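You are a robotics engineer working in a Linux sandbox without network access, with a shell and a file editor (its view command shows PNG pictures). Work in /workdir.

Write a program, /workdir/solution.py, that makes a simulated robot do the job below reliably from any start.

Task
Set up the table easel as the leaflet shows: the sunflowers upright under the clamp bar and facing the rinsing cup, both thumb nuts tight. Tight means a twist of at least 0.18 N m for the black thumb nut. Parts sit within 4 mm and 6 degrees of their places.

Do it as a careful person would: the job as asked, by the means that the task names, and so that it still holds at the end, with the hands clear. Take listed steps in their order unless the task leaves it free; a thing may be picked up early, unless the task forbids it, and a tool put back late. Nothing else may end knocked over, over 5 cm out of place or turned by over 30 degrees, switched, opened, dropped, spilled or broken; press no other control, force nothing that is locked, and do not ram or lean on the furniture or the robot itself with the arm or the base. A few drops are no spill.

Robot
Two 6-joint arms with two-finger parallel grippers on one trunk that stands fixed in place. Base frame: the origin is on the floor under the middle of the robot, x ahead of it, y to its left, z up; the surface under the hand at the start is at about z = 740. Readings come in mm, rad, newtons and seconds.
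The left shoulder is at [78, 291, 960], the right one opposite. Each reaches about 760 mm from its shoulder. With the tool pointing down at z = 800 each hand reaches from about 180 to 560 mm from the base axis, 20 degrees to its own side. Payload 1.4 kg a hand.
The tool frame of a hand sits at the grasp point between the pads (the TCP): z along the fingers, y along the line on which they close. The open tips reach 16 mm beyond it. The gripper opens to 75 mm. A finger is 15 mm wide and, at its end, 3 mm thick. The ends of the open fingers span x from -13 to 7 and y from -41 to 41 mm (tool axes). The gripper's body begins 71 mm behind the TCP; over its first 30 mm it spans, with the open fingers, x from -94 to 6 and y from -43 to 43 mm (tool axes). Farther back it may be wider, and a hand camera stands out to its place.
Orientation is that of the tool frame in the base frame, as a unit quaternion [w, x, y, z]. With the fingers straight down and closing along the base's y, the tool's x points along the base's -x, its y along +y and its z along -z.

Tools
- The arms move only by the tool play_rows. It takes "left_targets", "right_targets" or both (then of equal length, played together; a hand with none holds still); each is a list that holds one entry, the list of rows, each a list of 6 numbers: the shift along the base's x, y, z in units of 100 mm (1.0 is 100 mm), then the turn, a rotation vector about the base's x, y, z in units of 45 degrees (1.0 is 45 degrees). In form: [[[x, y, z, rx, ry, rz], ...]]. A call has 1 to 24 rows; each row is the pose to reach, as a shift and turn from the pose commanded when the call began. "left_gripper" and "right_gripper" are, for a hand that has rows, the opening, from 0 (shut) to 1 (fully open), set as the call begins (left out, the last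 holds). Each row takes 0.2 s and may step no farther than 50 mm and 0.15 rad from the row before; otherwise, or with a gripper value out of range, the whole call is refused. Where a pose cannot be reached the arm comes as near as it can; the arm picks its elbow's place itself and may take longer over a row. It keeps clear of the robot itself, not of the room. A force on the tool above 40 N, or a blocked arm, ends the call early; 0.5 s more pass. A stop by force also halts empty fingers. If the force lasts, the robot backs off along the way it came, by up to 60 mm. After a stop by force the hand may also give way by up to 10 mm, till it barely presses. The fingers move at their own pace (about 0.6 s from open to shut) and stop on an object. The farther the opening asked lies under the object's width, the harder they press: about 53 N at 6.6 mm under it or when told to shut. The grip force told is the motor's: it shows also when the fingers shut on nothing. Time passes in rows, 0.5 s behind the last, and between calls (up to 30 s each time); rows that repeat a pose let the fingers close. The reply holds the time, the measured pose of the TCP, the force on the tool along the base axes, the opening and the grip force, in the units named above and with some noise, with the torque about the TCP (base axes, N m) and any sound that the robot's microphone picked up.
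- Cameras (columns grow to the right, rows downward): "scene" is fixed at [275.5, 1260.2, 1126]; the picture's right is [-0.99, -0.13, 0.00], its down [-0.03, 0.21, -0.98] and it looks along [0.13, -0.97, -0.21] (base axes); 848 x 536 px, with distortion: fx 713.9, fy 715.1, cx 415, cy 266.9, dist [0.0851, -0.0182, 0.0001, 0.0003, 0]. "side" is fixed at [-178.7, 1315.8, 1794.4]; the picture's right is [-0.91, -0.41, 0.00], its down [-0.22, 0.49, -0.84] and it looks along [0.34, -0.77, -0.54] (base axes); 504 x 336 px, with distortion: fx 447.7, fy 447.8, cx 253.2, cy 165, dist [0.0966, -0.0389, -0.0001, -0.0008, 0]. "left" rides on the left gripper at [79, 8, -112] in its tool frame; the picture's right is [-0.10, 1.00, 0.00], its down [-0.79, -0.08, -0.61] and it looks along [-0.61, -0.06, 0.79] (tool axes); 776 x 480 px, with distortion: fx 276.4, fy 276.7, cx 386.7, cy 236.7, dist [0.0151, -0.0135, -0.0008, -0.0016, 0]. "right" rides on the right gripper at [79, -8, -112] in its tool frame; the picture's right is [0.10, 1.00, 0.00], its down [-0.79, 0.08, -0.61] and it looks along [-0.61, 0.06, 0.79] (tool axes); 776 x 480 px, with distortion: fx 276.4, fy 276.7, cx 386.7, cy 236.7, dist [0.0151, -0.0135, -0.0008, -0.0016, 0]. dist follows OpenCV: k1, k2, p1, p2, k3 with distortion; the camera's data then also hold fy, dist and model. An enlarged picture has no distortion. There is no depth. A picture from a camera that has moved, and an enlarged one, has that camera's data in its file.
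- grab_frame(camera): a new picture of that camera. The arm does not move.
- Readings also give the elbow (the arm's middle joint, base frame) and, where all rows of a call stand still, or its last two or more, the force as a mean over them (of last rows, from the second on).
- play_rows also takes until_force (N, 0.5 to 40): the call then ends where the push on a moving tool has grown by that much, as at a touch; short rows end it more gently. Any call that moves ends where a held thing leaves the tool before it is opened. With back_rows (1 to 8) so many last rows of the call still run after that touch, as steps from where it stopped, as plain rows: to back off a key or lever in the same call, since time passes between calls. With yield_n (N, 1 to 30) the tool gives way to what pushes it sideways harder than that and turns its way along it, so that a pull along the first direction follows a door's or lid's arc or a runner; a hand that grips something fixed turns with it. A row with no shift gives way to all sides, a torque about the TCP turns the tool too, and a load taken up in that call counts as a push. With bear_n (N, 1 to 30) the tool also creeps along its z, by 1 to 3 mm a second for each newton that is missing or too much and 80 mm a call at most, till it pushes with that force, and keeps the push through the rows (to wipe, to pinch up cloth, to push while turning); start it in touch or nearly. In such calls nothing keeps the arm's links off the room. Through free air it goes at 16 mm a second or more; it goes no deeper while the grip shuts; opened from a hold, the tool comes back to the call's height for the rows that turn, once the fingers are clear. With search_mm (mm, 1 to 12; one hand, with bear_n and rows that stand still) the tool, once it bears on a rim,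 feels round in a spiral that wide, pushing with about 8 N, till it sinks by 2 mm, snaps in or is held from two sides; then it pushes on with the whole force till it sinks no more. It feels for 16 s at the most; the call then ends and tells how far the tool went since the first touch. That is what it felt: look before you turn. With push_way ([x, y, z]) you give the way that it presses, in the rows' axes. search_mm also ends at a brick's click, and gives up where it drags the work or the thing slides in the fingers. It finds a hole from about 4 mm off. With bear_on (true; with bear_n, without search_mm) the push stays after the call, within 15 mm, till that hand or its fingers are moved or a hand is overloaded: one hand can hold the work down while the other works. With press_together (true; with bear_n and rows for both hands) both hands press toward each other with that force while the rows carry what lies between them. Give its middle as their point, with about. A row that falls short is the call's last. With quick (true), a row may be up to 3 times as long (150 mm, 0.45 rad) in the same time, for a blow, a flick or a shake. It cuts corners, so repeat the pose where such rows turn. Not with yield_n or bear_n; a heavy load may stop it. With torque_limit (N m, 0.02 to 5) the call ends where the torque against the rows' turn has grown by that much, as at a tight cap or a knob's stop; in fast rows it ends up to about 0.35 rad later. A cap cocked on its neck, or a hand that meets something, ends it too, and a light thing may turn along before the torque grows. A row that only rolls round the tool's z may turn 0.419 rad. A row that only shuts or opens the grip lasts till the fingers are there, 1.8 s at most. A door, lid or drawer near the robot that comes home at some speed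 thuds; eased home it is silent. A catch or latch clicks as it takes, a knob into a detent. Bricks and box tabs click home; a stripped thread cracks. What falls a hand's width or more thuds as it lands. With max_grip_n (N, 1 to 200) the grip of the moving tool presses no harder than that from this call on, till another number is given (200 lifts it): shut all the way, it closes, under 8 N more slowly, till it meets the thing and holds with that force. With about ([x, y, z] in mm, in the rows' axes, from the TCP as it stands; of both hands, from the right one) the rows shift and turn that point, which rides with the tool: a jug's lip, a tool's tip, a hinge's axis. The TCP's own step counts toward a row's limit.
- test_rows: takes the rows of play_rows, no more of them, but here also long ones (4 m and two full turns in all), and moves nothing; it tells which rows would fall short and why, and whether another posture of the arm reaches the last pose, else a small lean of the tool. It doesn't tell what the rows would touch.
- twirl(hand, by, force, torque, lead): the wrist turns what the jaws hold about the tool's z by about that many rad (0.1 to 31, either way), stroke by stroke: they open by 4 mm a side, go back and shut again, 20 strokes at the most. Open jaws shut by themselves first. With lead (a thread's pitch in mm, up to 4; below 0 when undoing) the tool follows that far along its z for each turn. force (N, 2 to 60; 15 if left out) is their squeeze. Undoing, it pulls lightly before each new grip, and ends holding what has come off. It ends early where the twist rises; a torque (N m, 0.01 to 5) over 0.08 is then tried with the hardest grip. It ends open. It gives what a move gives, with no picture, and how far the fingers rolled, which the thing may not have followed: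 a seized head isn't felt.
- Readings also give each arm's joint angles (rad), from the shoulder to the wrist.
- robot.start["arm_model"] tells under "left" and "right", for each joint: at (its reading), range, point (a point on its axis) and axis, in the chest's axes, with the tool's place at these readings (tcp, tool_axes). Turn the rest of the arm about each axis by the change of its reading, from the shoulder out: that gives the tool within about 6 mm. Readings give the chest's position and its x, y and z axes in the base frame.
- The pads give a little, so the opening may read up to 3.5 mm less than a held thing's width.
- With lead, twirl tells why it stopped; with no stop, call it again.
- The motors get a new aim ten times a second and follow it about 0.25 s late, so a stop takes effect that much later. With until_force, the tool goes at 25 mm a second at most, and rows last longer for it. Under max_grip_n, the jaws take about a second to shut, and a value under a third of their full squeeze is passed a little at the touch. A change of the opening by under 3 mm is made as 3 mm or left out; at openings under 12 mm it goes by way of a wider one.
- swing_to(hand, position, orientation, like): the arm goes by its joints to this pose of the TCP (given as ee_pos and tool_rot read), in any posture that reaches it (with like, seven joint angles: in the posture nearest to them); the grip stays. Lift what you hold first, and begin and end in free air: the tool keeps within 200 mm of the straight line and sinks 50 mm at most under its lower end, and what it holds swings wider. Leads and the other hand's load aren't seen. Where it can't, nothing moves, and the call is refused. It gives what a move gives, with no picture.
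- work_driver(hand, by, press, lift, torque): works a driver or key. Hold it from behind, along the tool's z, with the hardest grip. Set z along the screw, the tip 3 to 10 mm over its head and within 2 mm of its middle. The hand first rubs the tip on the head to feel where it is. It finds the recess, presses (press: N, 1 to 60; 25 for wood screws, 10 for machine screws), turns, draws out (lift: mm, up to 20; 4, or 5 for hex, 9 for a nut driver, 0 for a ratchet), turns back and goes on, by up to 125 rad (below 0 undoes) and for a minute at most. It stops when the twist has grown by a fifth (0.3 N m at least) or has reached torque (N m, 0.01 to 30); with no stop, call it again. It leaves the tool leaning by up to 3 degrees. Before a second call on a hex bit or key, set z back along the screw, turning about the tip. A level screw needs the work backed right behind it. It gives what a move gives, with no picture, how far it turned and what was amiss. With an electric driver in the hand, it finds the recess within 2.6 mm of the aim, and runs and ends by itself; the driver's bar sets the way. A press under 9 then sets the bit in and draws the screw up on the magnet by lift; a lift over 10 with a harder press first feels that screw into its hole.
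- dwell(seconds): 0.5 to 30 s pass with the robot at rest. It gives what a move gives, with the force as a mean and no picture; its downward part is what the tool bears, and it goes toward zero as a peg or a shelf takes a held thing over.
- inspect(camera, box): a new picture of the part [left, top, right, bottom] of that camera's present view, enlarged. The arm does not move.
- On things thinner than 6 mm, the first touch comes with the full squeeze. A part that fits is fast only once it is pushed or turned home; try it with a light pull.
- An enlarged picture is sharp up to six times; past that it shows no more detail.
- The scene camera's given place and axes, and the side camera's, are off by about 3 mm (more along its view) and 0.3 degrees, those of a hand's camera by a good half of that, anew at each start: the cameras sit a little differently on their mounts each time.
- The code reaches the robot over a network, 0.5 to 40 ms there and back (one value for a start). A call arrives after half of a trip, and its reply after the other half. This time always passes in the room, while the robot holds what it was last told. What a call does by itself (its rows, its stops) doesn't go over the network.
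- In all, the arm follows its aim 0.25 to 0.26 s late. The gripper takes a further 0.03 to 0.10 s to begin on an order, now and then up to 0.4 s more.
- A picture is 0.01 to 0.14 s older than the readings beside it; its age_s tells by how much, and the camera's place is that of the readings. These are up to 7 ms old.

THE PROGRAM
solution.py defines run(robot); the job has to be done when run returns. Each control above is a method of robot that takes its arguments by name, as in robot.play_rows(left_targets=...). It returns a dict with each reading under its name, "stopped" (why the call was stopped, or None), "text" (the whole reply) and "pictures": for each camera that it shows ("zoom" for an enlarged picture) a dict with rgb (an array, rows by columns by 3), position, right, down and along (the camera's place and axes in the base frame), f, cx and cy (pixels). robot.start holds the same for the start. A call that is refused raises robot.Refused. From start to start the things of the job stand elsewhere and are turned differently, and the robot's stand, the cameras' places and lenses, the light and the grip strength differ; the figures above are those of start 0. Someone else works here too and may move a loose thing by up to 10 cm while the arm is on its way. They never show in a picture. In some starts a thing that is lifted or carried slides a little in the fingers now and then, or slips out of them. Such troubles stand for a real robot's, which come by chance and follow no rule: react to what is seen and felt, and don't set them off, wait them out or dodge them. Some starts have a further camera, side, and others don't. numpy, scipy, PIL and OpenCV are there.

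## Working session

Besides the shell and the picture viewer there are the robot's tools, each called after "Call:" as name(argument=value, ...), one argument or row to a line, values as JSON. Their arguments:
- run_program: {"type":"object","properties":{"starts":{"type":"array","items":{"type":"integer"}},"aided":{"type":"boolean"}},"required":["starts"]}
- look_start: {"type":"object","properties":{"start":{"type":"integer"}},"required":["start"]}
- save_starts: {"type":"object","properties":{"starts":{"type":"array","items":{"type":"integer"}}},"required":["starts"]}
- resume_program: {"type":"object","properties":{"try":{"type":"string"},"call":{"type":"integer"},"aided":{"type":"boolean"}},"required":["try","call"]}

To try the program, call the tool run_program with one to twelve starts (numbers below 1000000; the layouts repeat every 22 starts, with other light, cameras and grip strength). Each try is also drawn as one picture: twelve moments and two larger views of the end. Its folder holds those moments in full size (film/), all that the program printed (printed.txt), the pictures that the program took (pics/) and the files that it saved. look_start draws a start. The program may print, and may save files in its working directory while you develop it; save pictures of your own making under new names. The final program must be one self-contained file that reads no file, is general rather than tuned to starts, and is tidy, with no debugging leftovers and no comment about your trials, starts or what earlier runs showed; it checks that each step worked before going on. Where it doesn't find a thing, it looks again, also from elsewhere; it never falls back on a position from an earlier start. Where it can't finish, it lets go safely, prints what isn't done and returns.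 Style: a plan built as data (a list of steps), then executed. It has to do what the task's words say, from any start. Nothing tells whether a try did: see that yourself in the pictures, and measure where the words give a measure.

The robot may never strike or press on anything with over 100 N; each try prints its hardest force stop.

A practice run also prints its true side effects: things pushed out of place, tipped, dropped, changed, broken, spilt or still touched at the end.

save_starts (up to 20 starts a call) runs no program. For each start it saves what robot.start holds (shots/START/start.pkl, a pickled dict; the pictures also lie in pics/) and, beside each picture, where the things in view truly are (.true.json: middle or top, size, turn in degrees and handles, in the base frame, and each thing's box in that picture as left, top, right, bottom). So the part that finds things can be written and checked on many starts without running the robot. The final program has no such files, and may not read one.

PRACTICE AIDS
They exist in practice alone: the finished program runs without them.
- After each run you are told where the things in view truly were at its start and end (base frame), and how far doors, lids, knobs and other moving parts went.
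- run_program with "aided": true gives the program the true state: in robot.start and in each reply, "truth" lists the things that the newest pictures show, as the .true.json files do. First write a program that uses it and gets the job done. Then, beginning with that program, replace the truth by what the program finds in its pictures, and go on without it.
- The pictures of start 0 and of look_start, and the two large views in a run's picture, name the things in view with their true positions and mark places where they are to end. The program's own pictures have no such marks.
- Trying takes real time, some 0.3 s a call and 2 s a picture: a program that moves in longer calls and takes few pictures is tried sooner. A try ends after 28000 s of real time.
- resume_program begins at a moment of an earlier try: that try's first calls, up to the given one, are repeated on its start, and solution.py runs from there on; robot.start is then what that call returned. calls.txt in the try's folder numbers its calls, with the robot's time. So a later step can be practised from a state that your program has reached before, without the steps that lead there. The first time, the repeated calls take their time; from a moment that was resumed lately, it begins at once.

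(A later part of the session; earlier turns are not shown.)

```bash
cd /workdir; cat src/j_hands.py
```

```text
# ---------------------------------------------------------------- handling the parts

GRIP = dict(cup=18.0, canvas=30.0, nut=30.0)
PARKED = {hand: inverse(hand, pose((205, 500 * s, 975), tool_axes(0.95 * s, 0.25))) for hand, s in SIDE.items()}


class Hands:
    def __init__(self, rig, eyes, planner):
        self.rig, self.eyes, self.planner, self.world = rig, eyes, planner, rig.world
        self.foot, self.grips = self.world.parts["foot"], {}

    def space(self, hand, opening=0.0):
        world = self.world
        load = [part for part in world.present() if world.carrier(part) == hand]
        return Space(world, hand, max(opening, world.opening[hand]), upright=any(part.kind == "cup" for part in load),
                     load=[(part.shape, inv(world.tool(hand)) @ world.place(part)) for part in load])

    def check(self, hand, stopped):
        """Raise if the held part is gone or the move was cut short."""
        part = self.world.held(hand)
        if part and self.world.opening[hand] < self.grips[hand].width - 6:
            self.rig.grip(hand, self.grips[hand].width + 0.7 * GAPE)
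            self.lose(part)
            raise Setback(f"the {part.kind} slipped out of the fingers")
        if stopped:
            raise Setback(f"the {hand} arm stopped: {stopped}")

    def lose(self, part):
        """A part is not where it was thought to be: it has fallen along its way down, or lies somewhere else."""
        world, T = self.world, self.world.place(part)
        part.last, part.fitted = T[:3, 3], False
        if part is self.foot:
            world.put(part, None, flat_pose(*T[:2, 3], yaw_of(T)), doubt((5, 5, 0.05), (0.02, 0.02, 3)))
        elif isinstance(part.parent, str) and self.engaged(part, 25.0):
            world.attach(part, self.foot)
        elif part.parent is not None:
            part.parent = part.local = None
        part.sure = False

    def confirm(self, parts, cameras, points=None):
        missing = self.eyes.watch(parts, cameras, points)
        for part in missing:
            if part.parent is None:
                self.lose(part)
        if missing:
            raise Setback(f"the {missing[0].kind} is not where it was expected")

    # Through free air

    def travel(self, hand, q, opening=None, then=()):
        """Go to a posture; the other arm first gets out of its way, and of the postures that follow."""
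        space = self.space(hand, opening or 0.0)
        way = space.route(self.world.q[hand], q) if space.gap_to_other(np.array([q, *then])).min() > 25 else None
        if way is None and not np.allclose(self.world.q[OTHER[hand]], PARKED[OTHER[hand]], atol=0.1):
            self.park(OTHER[hand])
            way = self.space(hand, opening or 0.0).route(self.world.q[hand], q)
        self.go(hand, way, opening)

    def go(self, hand, way, opening=None):
        if way is None:
            raise Setback(f"the {hand} arm has no free way")
        for q in way[1:]:
            self.check(hand, self.rig.follow(hand, [q], 0.7 if self.world.held(hand) else 1.0, opening=opening))

    def park(self, hand):
        self.go(hand, self.space(hand).route(self.world.q[hand], PARKED[hand]))

    def slide(self, hand, *targets, **options):
        self.check(hand, self.rig.slide(hand, *targets, **options))

    # Taking and letting go

    def pads(self, hand):
        return self.world.tool(hand) @ pose(PAD)

    def grasp(self, part, hold):
        """Go to a part, looking at it on the way, and shut the fingers on it."""
        world, hand, before = self.world, hold.hand, self.world.place(part)

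        def aim(distance):
            T = world.place(part)
            if np.linalg.norm(apply(T, part.shape.corners) - apply(before, part.shape.corners), axis=1).max() > 18:
                raise Setback(f"the {part.kind} has moved")
            return backoff(rocked(T, T @ hold.tool, hold.tilt)[0], distance)

        opening = min(hold.width + (GAPE + 40 * abs(hold.tilt) if part.parent is None else 0.7 * GAPE), 75.0)
        self.travel(hand, world.joints(hand, aim(55.0)), opening, then=[world.joints(hand, aim(0.0))])
        self.confirm([part], [hand, "scene"])
        self.slide(hand, aim(20.0))
        self.confirm([part], [hand], around(apply(aim(0.0), PAD), 90))
        self.slide(hand, aim(10.0), aim(1.5), pace=0.3)
        self.rig.settle(hand, aim(0.0), apply(aim(0.0), PAD), 1.2, 1.2, 3)
        if hold.tilt:
            T = world.place(part)
            self.rig.bear(hand, [between(aim(0.0), rocked(T, T @ hold.tool, hold.tilt)[1], s) for s in np.linspace(0.1, 1, 10)],
                          T[:3, 3], np.zeros(3), opening=0.0, max_grip_n=6.0)
            part.local = turned(T, T[:3, 0] * hold.tilt, T[:3, 3])
            world.loosen(part, doubt(3.0, 4.0))
        self.shut(part, hold)

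    def squeeze(self, hand, width, force):
        """Shut the fingers; tells whether they came to rest on something of this width."""
        for _ in range(4):
            self.rig.grip(hand, 0.0, max_grip_n=force)
            excess = self.world.opening[hand] - width
            if excess < 0.7 and self.rig.reply[hand + "_grasp_force"] > 0.6 * min(force, 40.0):
                break
        return -5.0 < excess < 2.5

    def shut(self, part, hold, force=None):
        world, hand = self.world, hold.hand
        if not self.squeeze(hand, hold.width, force or GRIP.get(part.kind, 200.0)):
            self.rig.grip(hand, min(hold.width + GAPE, 75.0))
            self.withdraw(hand)
            raise Setback(f"the fingers did not get hold of the {part.kind}")
        self.grips[hand], part.fitted = hold, False
        part.rest = part.local if part.parent is None else part.rest
        world.attach(part, hand)
        world.loosen(part, doubt((0.7, 2.0, 0.7), (1.5, 1.0, 1.5)), self.pads(hand))
        world.assume(part, hand, inv(hold.tool), self.pads(hand), doubt((30, 0.3, 30), (0.4, 30, 0.3)))

    def review(self, hand, cameras, size, points=None, others=()):
        """Look how the held part sits; it may have slid between the pads by about `size` mm or degrees."""
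        part = self.world.held(hand)
        self.world.loosen(part, doubt((size, 0.05, size), (0.1, size, 0.1)), self.pads(hand))
        self.confirm([part, *others], cameras, points)

    def pick(self, part, hold):
        self.grasp(part, hold)
        up = self.world.place(part)[:3, 2] if hold.tilt else EZ
        T = self.world.tool(hold.hand)
        self.slide(hold.hand, shifted(T, 18 * up), shifted(T, 18 * up + (LIFT - 18) * EZ), pace=0.3)
        self.review(hold.hand, [hold.hand, "scene"], 2.0)

    def release(self, hand, parent):
        """Ease the push, open the fingers and draw back."""
        world, part = self.world, self.world.held(hand)
        self.rig.bear(hand, [world.tool(hand)], world.tool(hand)[:3, 3], np.zeros(3))
        self.rig.grip(hand, min(self.grips[hand].width + 0.7 * GAPE, 75.0))
        world.attach(part, parent)
        world.loosen(part, doubt(1.0, 1.0))
        self.withdraw(hand)
        return part

    def withdraw(self, hand):
        T = self.world.tool(hand)
        ways = [backoff(T, 55.0), shifted(T, -55 * T[:3, 2]), shifted(T, 55 * EZ), backoff(T, 28.0), shifted(T, -28 * T[:3, 2])]
        q = self.world.joints(hand, np.array([[between(T, B, s) for s in (0.15, 0.3, 0.6, 1.0)] for B in ways]))
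        gaps = self.space(hand).clearance(q.reshape(-1, 6)).reshape(len(ways), -1)
        scores = np.minimum(gaps.min(1), 4.0) + 0.1 * np.minimum(gaps[:, -1], 20.0) + 100 * np.minimum(slack(q).min(1), 0.0)
        self.slide(hand, ways[np.argmax(scores - 0.1 * np.arange(len(ways)))], pace=0.35)

    def orient(self, hand, scores):
        """Give the held part the one of its equivalent frames that scores best where it is going."""
        part, hold = self.world.held(hand), self.grips[hand]
        if scores[hold.index].max() == NONE:
            raise Setback(f"the {part.kind} cannot be taken to its place as it is held")
        tool = GRASPS[part.kind].poses[hold.index, scores[hold.index].argmax()]
        self.world.relabel(part, hold.tool @ inv(tool))
        self.grips[hand] = hold._replace(tool=tool)

    def put_down(self, hand, spot):
        """Set the held part on the table."""
        world, part = self.world, self.world.held(hand)
        only = (np.arange(len(GRASPS[part.kind].worth)) == self.grips[hand].index)[:, None]
        self.orient(hand, self.planner.holds(hand, part, spot, self.planner.scene(), among=only))
        self.travel(hand, world.joints(hand, shifted(spot, LIFT * EZ) @ inv(part.local)), then=[world.joints(hand, spot @ inv(part.local))])
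        self.review(hand, [hand, "scene"], 3.0)
        self.slide(hand, shifted(spot, 7 * EZ) @ inv(part.local), pace=0.4)
        self.rig.settle(hand, shifted(spot, 5 * EZ) @ inv(part.local), spot[:3, 3], 1.5, 0.8, 2)
        self.touch_down(hand, spot)
        self.let_stand(hand, spot)

    def touch_down(self, hand, spot):
        part = self.world.held(hand)
        for _ in range(10):
            height = self.world.place(part)[2, 3] - spot[2, 3]
            self.check(hand, self.rig.bear(hand, [shifted(spot, (height - k) * EZ) @ inv(part.local) for k in (1.5, 3.0)],
                                           spot[:3, 3], -1.0 * EZ * (height < 2)))
            now = self.world.place(part)[2, 3] - spot[2, 3]
            if now < -4 or now < 1.5 and height - now < 1.0:
                break

    def let_stand(self, hand, spot):
        """Let go of a part that stands on the table as `spot` does, and look where it is."""
        world, part = self.world, self.release(hand, None)
        T, middle = world.place(part), pose(apply(world.place(part), part.shape.middle))
        level = turned(spot, rotvec(T[:3, :3] @ spot[:3, :3].T) * EZ, spot[:3, 3])
        level[:2, 3] += (middle[:3, 3] - apply(level, part.shape.middle))[:2]
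        world.put(part, None, level, np.zeros(6))
        world.loosen(part, doubt((3, 3, 0.05), (0.02, 0.02, 2)), middle)
        self.confirm([part], [hand, "scene"])

    def move_foot(self, hold, way):
        world, hand = self.world, hold.hand
        self.travel(hand, world.joints(hand, backoff(way[0] @ hold.tool, 55.0)), then=world.joints(hand, way @ hold.tool))
        self.grasp(self.foot, hold)
        lifted = way[1, 2, 3] > TABLE + 1
        targets = [shifted(T, (2.0 if k < len(way) - 2 or not lifted else 8.0) * EZ) @ inv(self.foot.local) for k, T in enumerate(way[1:])]
        self.slide(hand, *targets, pace=0.35)
        if lifted:
            self.review(hand, [hand, "scene"], 3.0)
        self.touch_down(hand, way[-1])
        self.let_stand(hand, way[-1])

    # Fitting a part

    def seat(self, part, height=0.0):
        """The pose that a part should have at a height above its place, going by what it rests on."""
        world, seat, site = self.world, SEATS[part.name], self.world.place(self.foot)
        T = site @ shifted(seat.pose, height * EZ)
        if seat.bases == ("foot",):
            return T
        moves = [world.place(world.parts[name]) @ inv(site @ SEATS[name].pose) for name in seat.bases]
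        if len(moves) == 1:
            return moves[0] @ T
        a, b = (apply(move @ T, x * EX) for move, x in zip(moves, (-POST_X, POST_X)))
        return pose((a + b) / 2, rot(EZ * np.cross(T[:3, 0], unit(b - a))[2]) @ T[:3, :3])

    def height(self, part):
        return (inv(self.seat(part)) @ self.world.place(part))[2, 3]

    def misfit(self, part, height=None):
        """How far (mm) and how askew (degrees) a part is from the line to its place, or from one height on it."""
        D = inv(self.seat(part, self.height(part) if height is None else height)) @ self.world.place(part)
        turn = math.acos(min(D[2, 2], 1.0)) if part.kind in ("nut", "cup") else np.linalg.norm(rotvec(D[:3, :3]))
        return np.linalg.norm(D[:3, 3]), turn / DEG

    def engaged(self, part, above=0.0):
        """Whether a part is in line with its place and below the first opening on its way, or so far above it."""
        if part is self.foot:
            return False
        shift, turn = self.misfit(part)
        return shift < 9 and turn < 12 and -8 < self.height(part) < SEATS[part.name].mouths[0][0] + above

    def aim(self, part, height, sideways=(0, 0), yaw=0.0):
        return self.seat(part, height) @ pose((*sideways, 0), rot(EZ * yaw)) @ inv(part.local)

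    def focus(self, part, height):
        """Points around the spot where a part meets what it goes on."""
        half = np.clip(part.shape.hi[0] + 25, 50, 110)
        return apply(self.seat(part, height), [(x, y, z) for x in (-half, half) for y in (-40, 40) for z in (-55, 60)])

    def bases(self, part):
        return [self.world.parts[name] for name in SEATS[part.name].bases]

    def examine(self, hand, part, size):
        """Look from all sides how the held part stands to its place; either may have moved by about `size`."""
        self.world.loosen(self.foot, doubt((size, size, 0.05), (0.1 * size, 0.1 * size, size / 2)))
        self.review(hand, self.eyes.fixed[:1] + [OTHER[hand], hand] + self.eyes.fixed[1:], size,
                    self.focus(part, self.height(part)), self.bases(part))

    def bring(self, hand):
        """Carry the held part over its place, with the other hand's camera set to watch."""
        world, part = self.world, self.world.held(hand)
        self.orient(hand, self.planner.seat_scores(hand, part, world.place(self.foot), self.planner.scene()))
        top = SEATS[part.name].mouths[0][0]
        down = world.joints(hand, np.array([self.aim(part, top + HOVER), self.aim(part, top / 2), self.aim(part, 0.0)]))
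        if slack(down).min() < 0:
            raise Setback(f"the {part.kind} cannot be taken to its place as it is held")
        higher = [q for q in world.joints(hand, np.array([self.aim(part, top + h) for h in (32, 24)])) if slack(q) > 0.02]
        self.travel(hand, (higher + [down[0]])[0], then=down)
        self.station(OTHER[hand], part, down)
        self.examine(hand, part, 3.0)

    def station(self, hand, part, keep_clear):
        points = self.focus(part, SEATS[part.name].mouths[0][0] - 10)
        for q in self.eyes.best_viewpoints(hand, points, part, self.bases(part), keep_clear):
            way = self.space(hand).route(self.world.q[hand], q)
            if way:
                return self.go(hand, way)

    def align(self, hand, part, mouth, play):
        """Stop just above an opening and set the part over it."""
        if self.height(part) > mouth + 7:
            self.slide(hand, self.aim(part, mouth + 7), pace=0.3)
        self.examine(hand, part, 0.7)
        self.rig.settle(hand, self.aim(part, mouth + 3.5), self.seat(part, mouth + 3.5)[:3, 3], play * 1.3, 0.5, 4)
        self.check(hand, None)

    def sink(self, hand, part, end, step):
        """Lower the part to a height, working it round where it catches; tells whether it got there."""
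        stalls = 0
        for _ in range(60):
            height = self.height(part)
            if height < end + 0.7 or stalls and end == 0 and height < 2.5:
                return True
            if stalls == 7:
                break
            goal = height - (2.5 if stalls else np.clip(height - end, 2.5, step))
            if stalls:
                angles, radius = np.arange(8) * math.pi / 4 * (-1) ** stalls, min(1.2 + 0.6 * stalls, 3.2)
                poses = [self.aim(part, goal, (radius * math.cos(a), radius * math.sin(a)), 0.4 * radius * DEG * math.sin(1.5 * a))
                         for a in angles]
            else:
                poses = [self.aim(part, h) for h in np.linspace(height, goal, 3)[1:-1]]
            self.check(hand, self.rig.bear(hand, poses + [self.aim(part, goal)], self.seat(part, height)[:3, 3], -min(stalls, 4) * EZ))
            stalls = stalls + 1 if height - self.height(part) < 0.3 * (height - goal) else 0
            if stalls in (3, 5):
                self.examine(hand, part, 1.5)
        return False

    def insert(self, hand):
        part = self.world.held(hand)
        for mouth, play in SEATS[part.name].mouths:
            if self.height(part) > mouth - 4:
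                if play:
                    self.align(hand, part, mouth, play)
                if not (self.sink(hand, part, mouth + 3, 10.0) and self.sink(hand, part, max(mouth - 5, 0), 2.5)):
                    raise Setback(f"the {part.kind} does not go in")
        if not self.sink(hand, part, 0, 10.0):
            raise Setback(f"the {part.kind} does not go all the way down")
        self.check(hand, self.rig.bear(hand, [self.aim(part, self.height(part) - 2)] * 2, self.seat(part)[:3, 3], -4.0 * EZ))

    def lift_out(self, hand):
        part = self.world.held(hand)
        top = SEATS[part.name].mouths[0][0] + HOVER
        self.slide(hand, *[self.aim(part, h) for h in np.linspace(self.height(part), top, 4)[1:]], pace=0.25)

    def suppose(self, part, height):
        """Take a part to be on its way down at about this height, with the play that it has there."""
        local = inv(self.world.place(self.foot)) @ self.seat(part, height)
        self.world.put(part, self.foot, local, doubt((3.0, 0.6, 2.0) if part.kind == "canvas" else (0.7, 0.7, 2.0), 1.2))

    def inspect(self, part, cameras):
        """Look whether a part that has been let go of sits in its place."""
        self.world.loosen(self.foot, doubt((1.5, 1.5, 0.05), (0.05, 0.05, 1.0)))
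        self.suppose(part, 0.0)
        if self.eyes.watch([self.foot, part], cameras, self.focus(part, 0.0)):
            part.sure = False
            raise Setback(f"the {part.kind} does not show in its place")
        shift, turn = self.misfit(part, 0.0)
        part.fitted = shift < 3.0 and turn < 4.0
        if not part.fitted:
            raise Setback(f"the {part.kind} sits {shift:.0f} mm and {turn:.0f} degrees off its place")

    def trace(self, part):
        """Look along a part's way down for where it has come to rest."""
        world, top = self.world, SEATS[part.name].mouths[0][0]
        world.loosen(self.foot, doubt((3, 3, 0.05), (0.05, 0.05, 2.0)))
        self.confirm([self.foot], self.eyes.fixed + list(SIDE), np.vstack([self.focus(part, 0.0), self.focus(part, top)]))
        heights, backing = np.linspace(0, top, int(top / 7) + 2), []
        for height in heights:
            self.suppose(part, height)
            backing.append(sum(self.eyes.backing(part)) * (1.0 if height else 1.05))
        self.suppose(part, heights[np.argmax(backing)])
        if not self.eyes.accept(part):
            self.lose(part)
```

```bash
cd /workdir; cat src/k_nuts.py src/l_job.py src/f_rig.py
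```

```text
# ---------------------------------------------------------------- turning the nuts

TWIST, NUT_GRIP = 0.2, 25.0


class Wrench:
    """Turns a nut about its stud, stroke by stroke."""

    def __init__(self, hands):
        self.hands, self.rig, self.world, self.planner = hands, hands.rig, hands.world, hands.planner

    def arc(self, part, hold, height, start, end):
        seat = self.hands.seat(part, height)
        return np.array([seat @ pose(R=rot(-EZ * a)) @ hold.tool for a in np.linspace(start, end, int(abs(end - start) / 0.14) + 2)])

    def start(self, hand):
        """Set the held nut on its stud."""
        hands, part = self.hands, self.world.held(hand)
        (mouth, play), = SEATS[part.name].mouths
        hands.align(hand, part, mouth, play)
        for _ in range(10):
            height = hands.height(part)
            poses = [hands.aim(part, height - 1.5, (math.cos(a), math.sin(a))) for a in np.arange(4 * (height < mouth + 1.5)) * math.pi / 2]
            hands.check(hand, self.rig.bear(hand, poses + [hands.aim(part, height - 2.0)], hands.seat(part, height)[:3, 3], -1.0 * EZ * bool(poses)))
            if poses and height - hands.height(part) < 0.5:
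                break
        hands.examine(hand, part, 0.7)

    def turn(self, hand, angle):
        hands, part = self.hands, self.world.held(hand)
        height = hands.height(part)
        poses = [hands.aim(part, height - 0.5, yaw=-a) for a in np.linspace(0, angle, int(angle / 0.14) + 2)[1:]]
        stopped = self.rig.bear(hand, poses, hands.seat(part, height)[:3, 3], -1.5 * EZ, torque_limit=TWIST)
        hands.check(hand, None)
        return stopped

    def tighten(self, hand):
        hands, world, part = self.hands, self.world, self.world.held(hand)
        self.start(hand)
        angle = (STROKE - 1) * 15 * DEG
        hold, stroke = self.planner.stroke(hand, part, hands.seat(part, 4.0))
        for count in range(32):
            before = yaw_of(world.place(hands.foot))
            stopped = self.turn(hand, angle)
            height = hands.height(part)
            self.rig.bear(hand, [world.tool(hand)], world.tool(hand)[:3, 3], np.zeros(3), opening=hold.width + 0.7 * GAPE)
            hands.suppose(part, height)
            world.loosen(hands.foot, doubt((1.5, 1.5, 0.05), (0.05, 0.05, 3.0)), hands.seat(part))
            hands.confirm([part] + hands.bases(part), ["scene", OTHER[hand]], hands.focus(part, 0.0))
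            height = hands.height(part)
            moved = wrap(yaw_of(world.place(hands.foot)) - before) / DEG
            print(f"   STROKE {count} {angle / DEG:.0f} h {height:.1f} easel turned {moved:.1f} {hands.misfit(part)} stopped {stopped}")
            if abs(moved) > 4 or stopped and height < 1.5:
                break
            if count == 0:
                hands.withdraw(hand)
                arc = world.joints(hand, self.arc(part, hold, height, 0.0, stroke))
                hands.travel(hand, world.joints(hand, backoff(hands.seat(part, height) @ hold.tool, 40.0)), then=arc)
                if not hands.space(hand).gap_to_other(arc).min() > 25 or np.allclose(world.q[OTHER[hand]], PARKED[OTHER[hand]], atol=0.1):
                    hands.station(OTHER[hand], part, arc[::3])
                hands.slide(hand, backoff(hands.seat(part, height) @ hold.tool, 15.0), pace=0.4)
                hands.confirm([part], [hand], hands.focus(part, 0.0))
                hands.slide(hand, hands.seat(part, height) @ hold.tool, pace=0.3)
            else:
                done = -rotvec(world.tool(hand)[:3, :3] @ (hands.seat(part) @ hold.tool)[:3, :3].T)[2] % (2 * math.pi)
                hands.slide(hand, *self.arc(part, hold, height, min(done, stroke) if done < 5 else 0.0, 0.0)[1:], pace=1.0)
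            self.rig.settle(hand, hands.seat(part, height) @ hold.tool, hands.seat(part, height)[:3, 3], 1.3, 1.5, 2)
            hands.suppose(part, height)
            hands.shut(part, hold, NUT_GRIP)
            angle = stroke
        hands.withdraw(hand)
        part.fitted = True
# ---------------------------------------------------------------- the job

Step = namedtuple("Step", "text action part")
ATTEMPTS = 6
LOOKOUTS = [{hand: inverse(hand, pose((x, y * s, z), tool_axes(heading * s, lean))) for hand, s in SIDE.items()}
            for x, y, z, heading, lean in ((330, 280, 1080, -0.15, 0.6), (300, 440, 1080, 0.2, 0.55), (420, 200, 1100, -0.3, 0.5))]


class Job:
    def __init__(self, robot):
        self.world = World(robot.start)
        self.rig, self.planner = Rig(robot, self.world), Planner(self.world)
        self.eyes, self.finder = Eyes(self.rig), Finder(self.rig)
        self.hands = Hands(self.rig, self.eyes, self.planner)
        self.wrench, self.foot = Wrench(self.hands), self.hands.foot

    # Finding

    def look_from(self, postures, fallen):
        """Take each free hand to the first of its postures that it has a way to, and look."""
        for hand, some in postures.items():
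            for q in () if self.world.held(hand) else some:
                space = self.hands.space(hand)
                way = space.clearance(q[None])[0] > CRUISE and space.route(self.world.q[hand], q, 120)
                if way:
                    self.hands.go(hand, way)
                    break
        self.finder.scan(list(SIDE) + self.eyes.fixed, fallen)

    def locate(self, parts):
        """Find those of the parts whose place is not known, looking from ever more places."""
        for part in parts:
            if not part.sure and part.parent is self.foot:
                self.locate([self.foot])
                self.hands.trace(part)
        for round_ in range(len(LOOKOUTS) + 3):
            missing = [part for part in parts if not part.sure]
            if not missing:
                return
            postures = {hand: [q] for hand, q in LOOKOUTS[round_ - 1].items()} if 0 < round_ <= len(LOOKOUTS) else {}
            if round_ > len(LOOKOUTS) and missing[0].last is not None:
                target = np.r_[missing[0].last[:2], TABLE]
                postures = {hand: self.eyes.viewpoints(hand, target, (330,), (45, 70))[round_ % 2::2][::3] for hand in SIDE}
            self.look_from(postures, fallen=round_ > 1 or missing[0].rest is not None and not missing[0].known)
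        missing = [part.kind for part in parts if not part.sure]
        if missing:
            raise Setback("cannot find the " + ", ".join(missing))

    # Steps

    def survey(self, _):
        self.look_from({}, False)
        self.look_from({hand: [q] for hand, q in LOOKOUTS[0].items()}, False)
        self.locate([self.foot] + [self.world.parts[name] for name in SEATS])
        self.planner.rim = np.vstack([apply(self.world.place(part), part.shape.corners) for part in self.world.present()])

    def site(self, part):
        """Move the foot if the steps from this part on are easier with it elsewhere; tells whether it did."""
        names = list(SEATS)[list(SEATS).index(part.name):]
        self.locate([self.foot] + [self.world.parts[name] for name in names])
        move = self.planner.better_site(names)
        if move:
            self.hands.move_foot(*move)
        return bool(move)

    def fetch(self, part):
        """Get a part in hand, by a hold with which it can go on to its place; returns the hand."""
        hands, planner = self.hands, self.planner
        for _ in range(5):
            self.locate([self.foot, part])
            if self.world.carrier(part):
                return part.parent
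            if part.parent is self.foot:
                hold, spot = planner.regrip(part, hands.seat(part), planner.scene(part)), None
            else:
                hold, spot = planner.transfer(part, self.world.place(self.foot), planner.scene(part))
            if hold is None and not self.site(part):
                break
            if hold:
                (hands.grasp if part.parent else hands.pick)(part, hold)
            if spot is not None:
                hands.put_down(hold.hand, spot)
        raise Setback(f"found no way to take the {part.kind} to its place")

    def fit(self, part):
        hands = self.hands
        self.locate([self.foot, part])
        if part.parent is self.foot and hands.height(part) < 3.0:
            return hands.inspect(part, self.eyes.fixed + list(SIDE))
        hand = self.fetch(part)
        if not hands.engaged(part):
            hands.bring(hand)
        hands.insert(hand)
        hands.release(hand, self.foot)
        hands.inspect(part, ["scene", OTHER[hand], hand])

    def screw(self, part):
        hand = self.fetch(part)
        if not self.hands.engaged(part):
            self.hands.bring(hand)
        self.wrench.tighten(hand)

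    def finish(self, _):
        for hand in SIDE:
            self.hands.park(hand)

    # When something goes wrong

    def recover(self, attempt):
        """Leave the arms free for another try; every other time a held part is put down, to be taken anew."""
        hands, world = self.hands, self.world
        for hand in SIDE:
            part = world.held(hand)
            if part is self.foot:
                spot = flat_pose(*world.place(part)[:2, 3], yaw_of(world.place(part)))
                hands.touch_down(hand, spot)
                hands.let_stand(hand, spot)
            elif part and part.kind == "nut" and hands.engaged(part, -1.0):
                hands.release(hand, self.foot)
            elif part:
                if hands.engaged(part):
                    hands.lift_out(hand)
                if attempt % 2 and (part.kind != "canvas" or attempt == ATTEMPTS - 1):
                    hands.put_down(hand, self.planner.aside(hands.grips[hand], part))
            elif hands.space(hand).clearance(world.q[hand][None])[0] < 12:
                hands.withdraw(hand)

    def carry_out(self, step):
        """Do a step, trying again after each setback; tells whether it is done."""
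        for attempt in range(ATTEMPTS):
            try:
                step.action(self, self.world.parts.get(step.part))
                return True
            except Setback as setback:
                print(f"{step.text}: {setback}")
            for _ in range(2):
                try:
                    self.recover(attempt)
                    break
                except Setback as setback:
                    print(f"making ready again: {setback}")
        return False


PLAN = [Step("find the parts", Job.survey, None),
        Step("stand the foot within reach", Job.site, "post1"),
        Step("put the first upright into the foot", Job.fit, "post1"),
        Step("put the second upright into the foot", Job.fit, "post2"),
        Step("stand the easel within reach", Job.site, "ledge"),
        Step("slide the ledge down the uprights", Job.fit, "ledge"),
        Step("stand the canvas in the ledge", Job.fit, "canvas"),
        Step("slide the clamp bar onto the canvas", Job.fit, "clamp"),
        Step("put the head bar on the studs", Job.fit, "head"),
        Step("tighten the first thumb nut", Job.screw, "nut1"),
        Step("tighten the second thumb nut", Job.screw, "nut2"),
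        Step("set the rinsing cup in its recess", Job.fit, "cup"),
        Step("take the hands clear", Job.finish, None)]


def run(robot):
    job = Job(robot)
    for done, step in enumerate(PLAN):
        if not job.carry_out(step):
            print("Not done: " + "; ".join(step.text for step in PLAN[done:]))
            return
    print("The easel is set up.")
# ---------------------------------------------------------------- moving and looking

ROW_SHIFT, ROW_TURN, ROWS = 49.0, 0.147, 24
FRICTION = np.array([0.2, 0.75, 0.65, 0.55, 0.5, 0.4]) * DEG
FLEX = 0.08
STIFFNESS = np.array([70.0, 70.0, 60.0, 18.0, 22.0, 14.0]) * 1000


class Setback(Exception):
    """Something did not work out."""


class Drive:
    """Keeps, for one arm, the commanded pose and how far each joint trails its command."""

    def __init__(self, hand, q):
        self.hand, self.aim = hand, forward(hand, q)
        self.way, self.wanted = np.zeros(6), q
        self.lead = np.column_stack([np.zeros(6), FRICTION])
        self.spread = np.array([np.diag([0.5 * DEG, 0.2 * DEG]) ** 2] * 6)

    def command(self, path, way):
        """The commanded poses that drag the joints along a path, and the ways in which they last move."""
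        commands, last = [], path[0].copy()
        way = way.copy()
        for q in path[1:]:
            moving = np.abs(q - last) > 0.02 * DEG
            way[moving], last[moving] = np.sign(q - last)[moving], q[moving]
            commands.append(q + self.lead[:, 0] + way * self.lead[:, 1])
        return forward(self.hand, np.array(commands)), way

    def learn(self, before, q):
        trail, travel = inverse(self.hand, self.aim) - q, min(np.linalg.norm(q - before), 1.0)
        for k in np.flatnonzero(self.way):
            self.spread[k] += np.diag([0.3 * DEG, 0.1 * DEG]) ** 2 * (travel + 0.03)
            h = np.array([1.0, self.way[k]])
            gain = self.spread[k] @ h / (h @ self.spread[k] @ h + (0.18 * DEG) ** 2)
            self.lead[k] += gain * (trail[k] - h @ self.lead[k])
            self.spread[k] -= np.outer(gain, h @ self.spread[k])
        self.lead[:, 1] = np.clip(self.lead[:, 1], 0.5 * FRICTION, 2.0 * FRICTION)

    def reset(self, q):
        """After a stop the command is only known to lie near the arm."""
        self.aim, self.way = forward(self.hand, q), np.zeros(6)
        self.lead[:, 0] = 0.0
        self.spread[:, 0, 0] += (0.7 * DEG) ** 2


class Rig:
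    def __init__(self, robot, world):
        self.robot, self.world, self.reply = robot, world, robot.start
        self.drives = {hand: Drive(hand, world.q[hand]) for hand in SIDE}

    def read(self, reply):
        self.reply = reply
        for hand in SIDE:
            q = joints_of(hand, reply[hand + "_joint angles"])
            points, axes, T = chain(hand, q)
            J = np.cross(axes, T[:3, 3] - points).T
            self.world.moved(hand, q + J.T @ np.linalg.solve(J @ J.T + 4000 * np.eye(3), reply[hand + "_ee_pos"] - T[:3, 3]))
            self.world.opening[hand] = reply[hand + "_width"]
        return reply.get("stopped")

    def play(self, hand, poses, opening=None, **options):
        """Send commanded poses as rows; tells why the robot stopped early, if it did."""
        drive, steps = self.drives[hand], []
        for A, B in zip([drive.aim, *poses], poses):
            d, r = gap(A, B)
            n = int(max(np.linalg.norm(d) / ROW_SHIFT, np.linalg.norm(r) / ROW_TURN)) + 1
            steps += [between(A, B, k / n) for k in range(1, n + 1)]
        self.world.flexed(hand, np.zeros(6))
        if opening is not None:
            options[hand + "_gripper"] = float(np.clip(opening / 75.0, 0.0, 1.0))
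        for first in range(0, len(steps), ROWS):
            rows = [np.r_[d / 100, r / (45 * DEG)].tolist() for d, r in (gap(drive.aim, T) for T in steps[first:first + ROWS])]
            try:
                stopped = self.read(self.robot.play_rows(**{hand + "_targets": [rows]}, **options))
            except self.robot.Refused as refusal:
                raise Setback(f"a move was refused: {refusal}") from None
            drive.aim = steps[first:first + ROWS][-1]
            if stopped:
                drive.reset(self.world.q[hand])
                return stopped
        return None

    def follow(self, hand, postures, pace=1.0, **options):
        """Move through the postures, at a share of the top speed and gently at both ends."""
        drive, before = self.drives[hand], self.world.q[hand]
        corners = [before, *postures]
        fine = np.vstack([before] + [np.linspace(a, b, int(np.abs(b - a).max() / 0.02) + 2)[1:]
                                     for a, b in zip(corners, corners[1:])])
        T = forward(hand, fine)
        turns = np.arccos(np.clip(((T[1:, :3, :3] * T[:-1, :3, :3]).sum((1, 2)) - 1) / 2, -1, 1))
        shifts = np.linalg.norm(np.diff(T[:, :3, 3], axis=0), axis=1)
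        length = np.r_[0.0, np.cumsum(np.maximum(shifts / 42.0, turns / 0.125) + 1e-9)] / pace
        count = int(length[-1] + 1.9) if length[-1] > 0.3 else 1
        speeds = np.minimum(np.minimum(np.arange(count) + 1.0, count - np.arange(count) - 0.4) / 2, 1.0)
        times = np.r_[0.0, np.cumsum(speeds)] / speeds.sum() * length[-1]
        path = np.column_stack([np.interp(times, length, column) for column in fine.T])
        poses, drive.way = drive.command(path, drive.way)
        stopped = self.play(hand, poses, **options)
        if not stopped:
            drive.learn(before, self.world.q[hand])
        return stopped

    def slide(self, hand, *targets, pace=0.6, **options):
        """Move the tool on straight lines through true poses."""
        poses = []
        for A, B in zip([self.world.tool(hand), *targets], targets):
            d, r = gap(A, B)
            n = int(max(np.linalg.norm(d) / 12.0, np.linalg.norm(r) / 0.06)) + 1
            poses += [between(A, B, k / n) for k in range(1, n + 1)]
        return self.follow(hand, self.world.joints(hand, np.array(poses)), pace, **options)

    def settle(self, hand, T, point, shift=0.4, turn=0.4, tries=5):
        """Bring the tool to a pose so that a point fixed to it is within `shift` mm sideways; tells how far off it is."""
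        for attempt in range(tries + 1):
            now = self.world.tool(hand)
            miss = apply(now @ inv(T), point) - point
            off = max(np.linalg.norm(miss * (1, 1, 0.4)), np.linalg.norm(gap(now, T)[1]) / DEG * shift / turn)
            if off < shift or attempt == tries or self.slide(hand, T, pace=0.3):
                return off

    def bear(self, hand, poses, point, force, **options):
        """Move through true poses in touch with something, pushing at a point with a force besides."""
        drive, q = self.drives[hand], self.world.q[hand]
        points, axes, _ = chain(hand, q)
        strain = np.cross(axes, point - points) @ force / STIFFNESS
        path = np.vstack([q, self.world.joints(hand, np.array(poses)) + strain])
        commands, drive.way = drive.command(path, drive.way)
        stopped = self.play(hand, commands, **options)
        self.world.flexed(hand, FLEX * (self.world.q[hand] - path[-1]))
        return stopped

    def grip(self, hand, opening, rows=1, **options):
        return self.play(hand, [self.drives[hand].aim] * rows, opening, **options)

    def picture(self, camera, box=None):
        if box is None:
            picture = self.robot.grab_frame(camera=camera)["pictures"][camera]
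        else:
            picture = self.robot.inspect(camera=camera, box=box)["pictures"]["zoom"]
        return View(picture)
```

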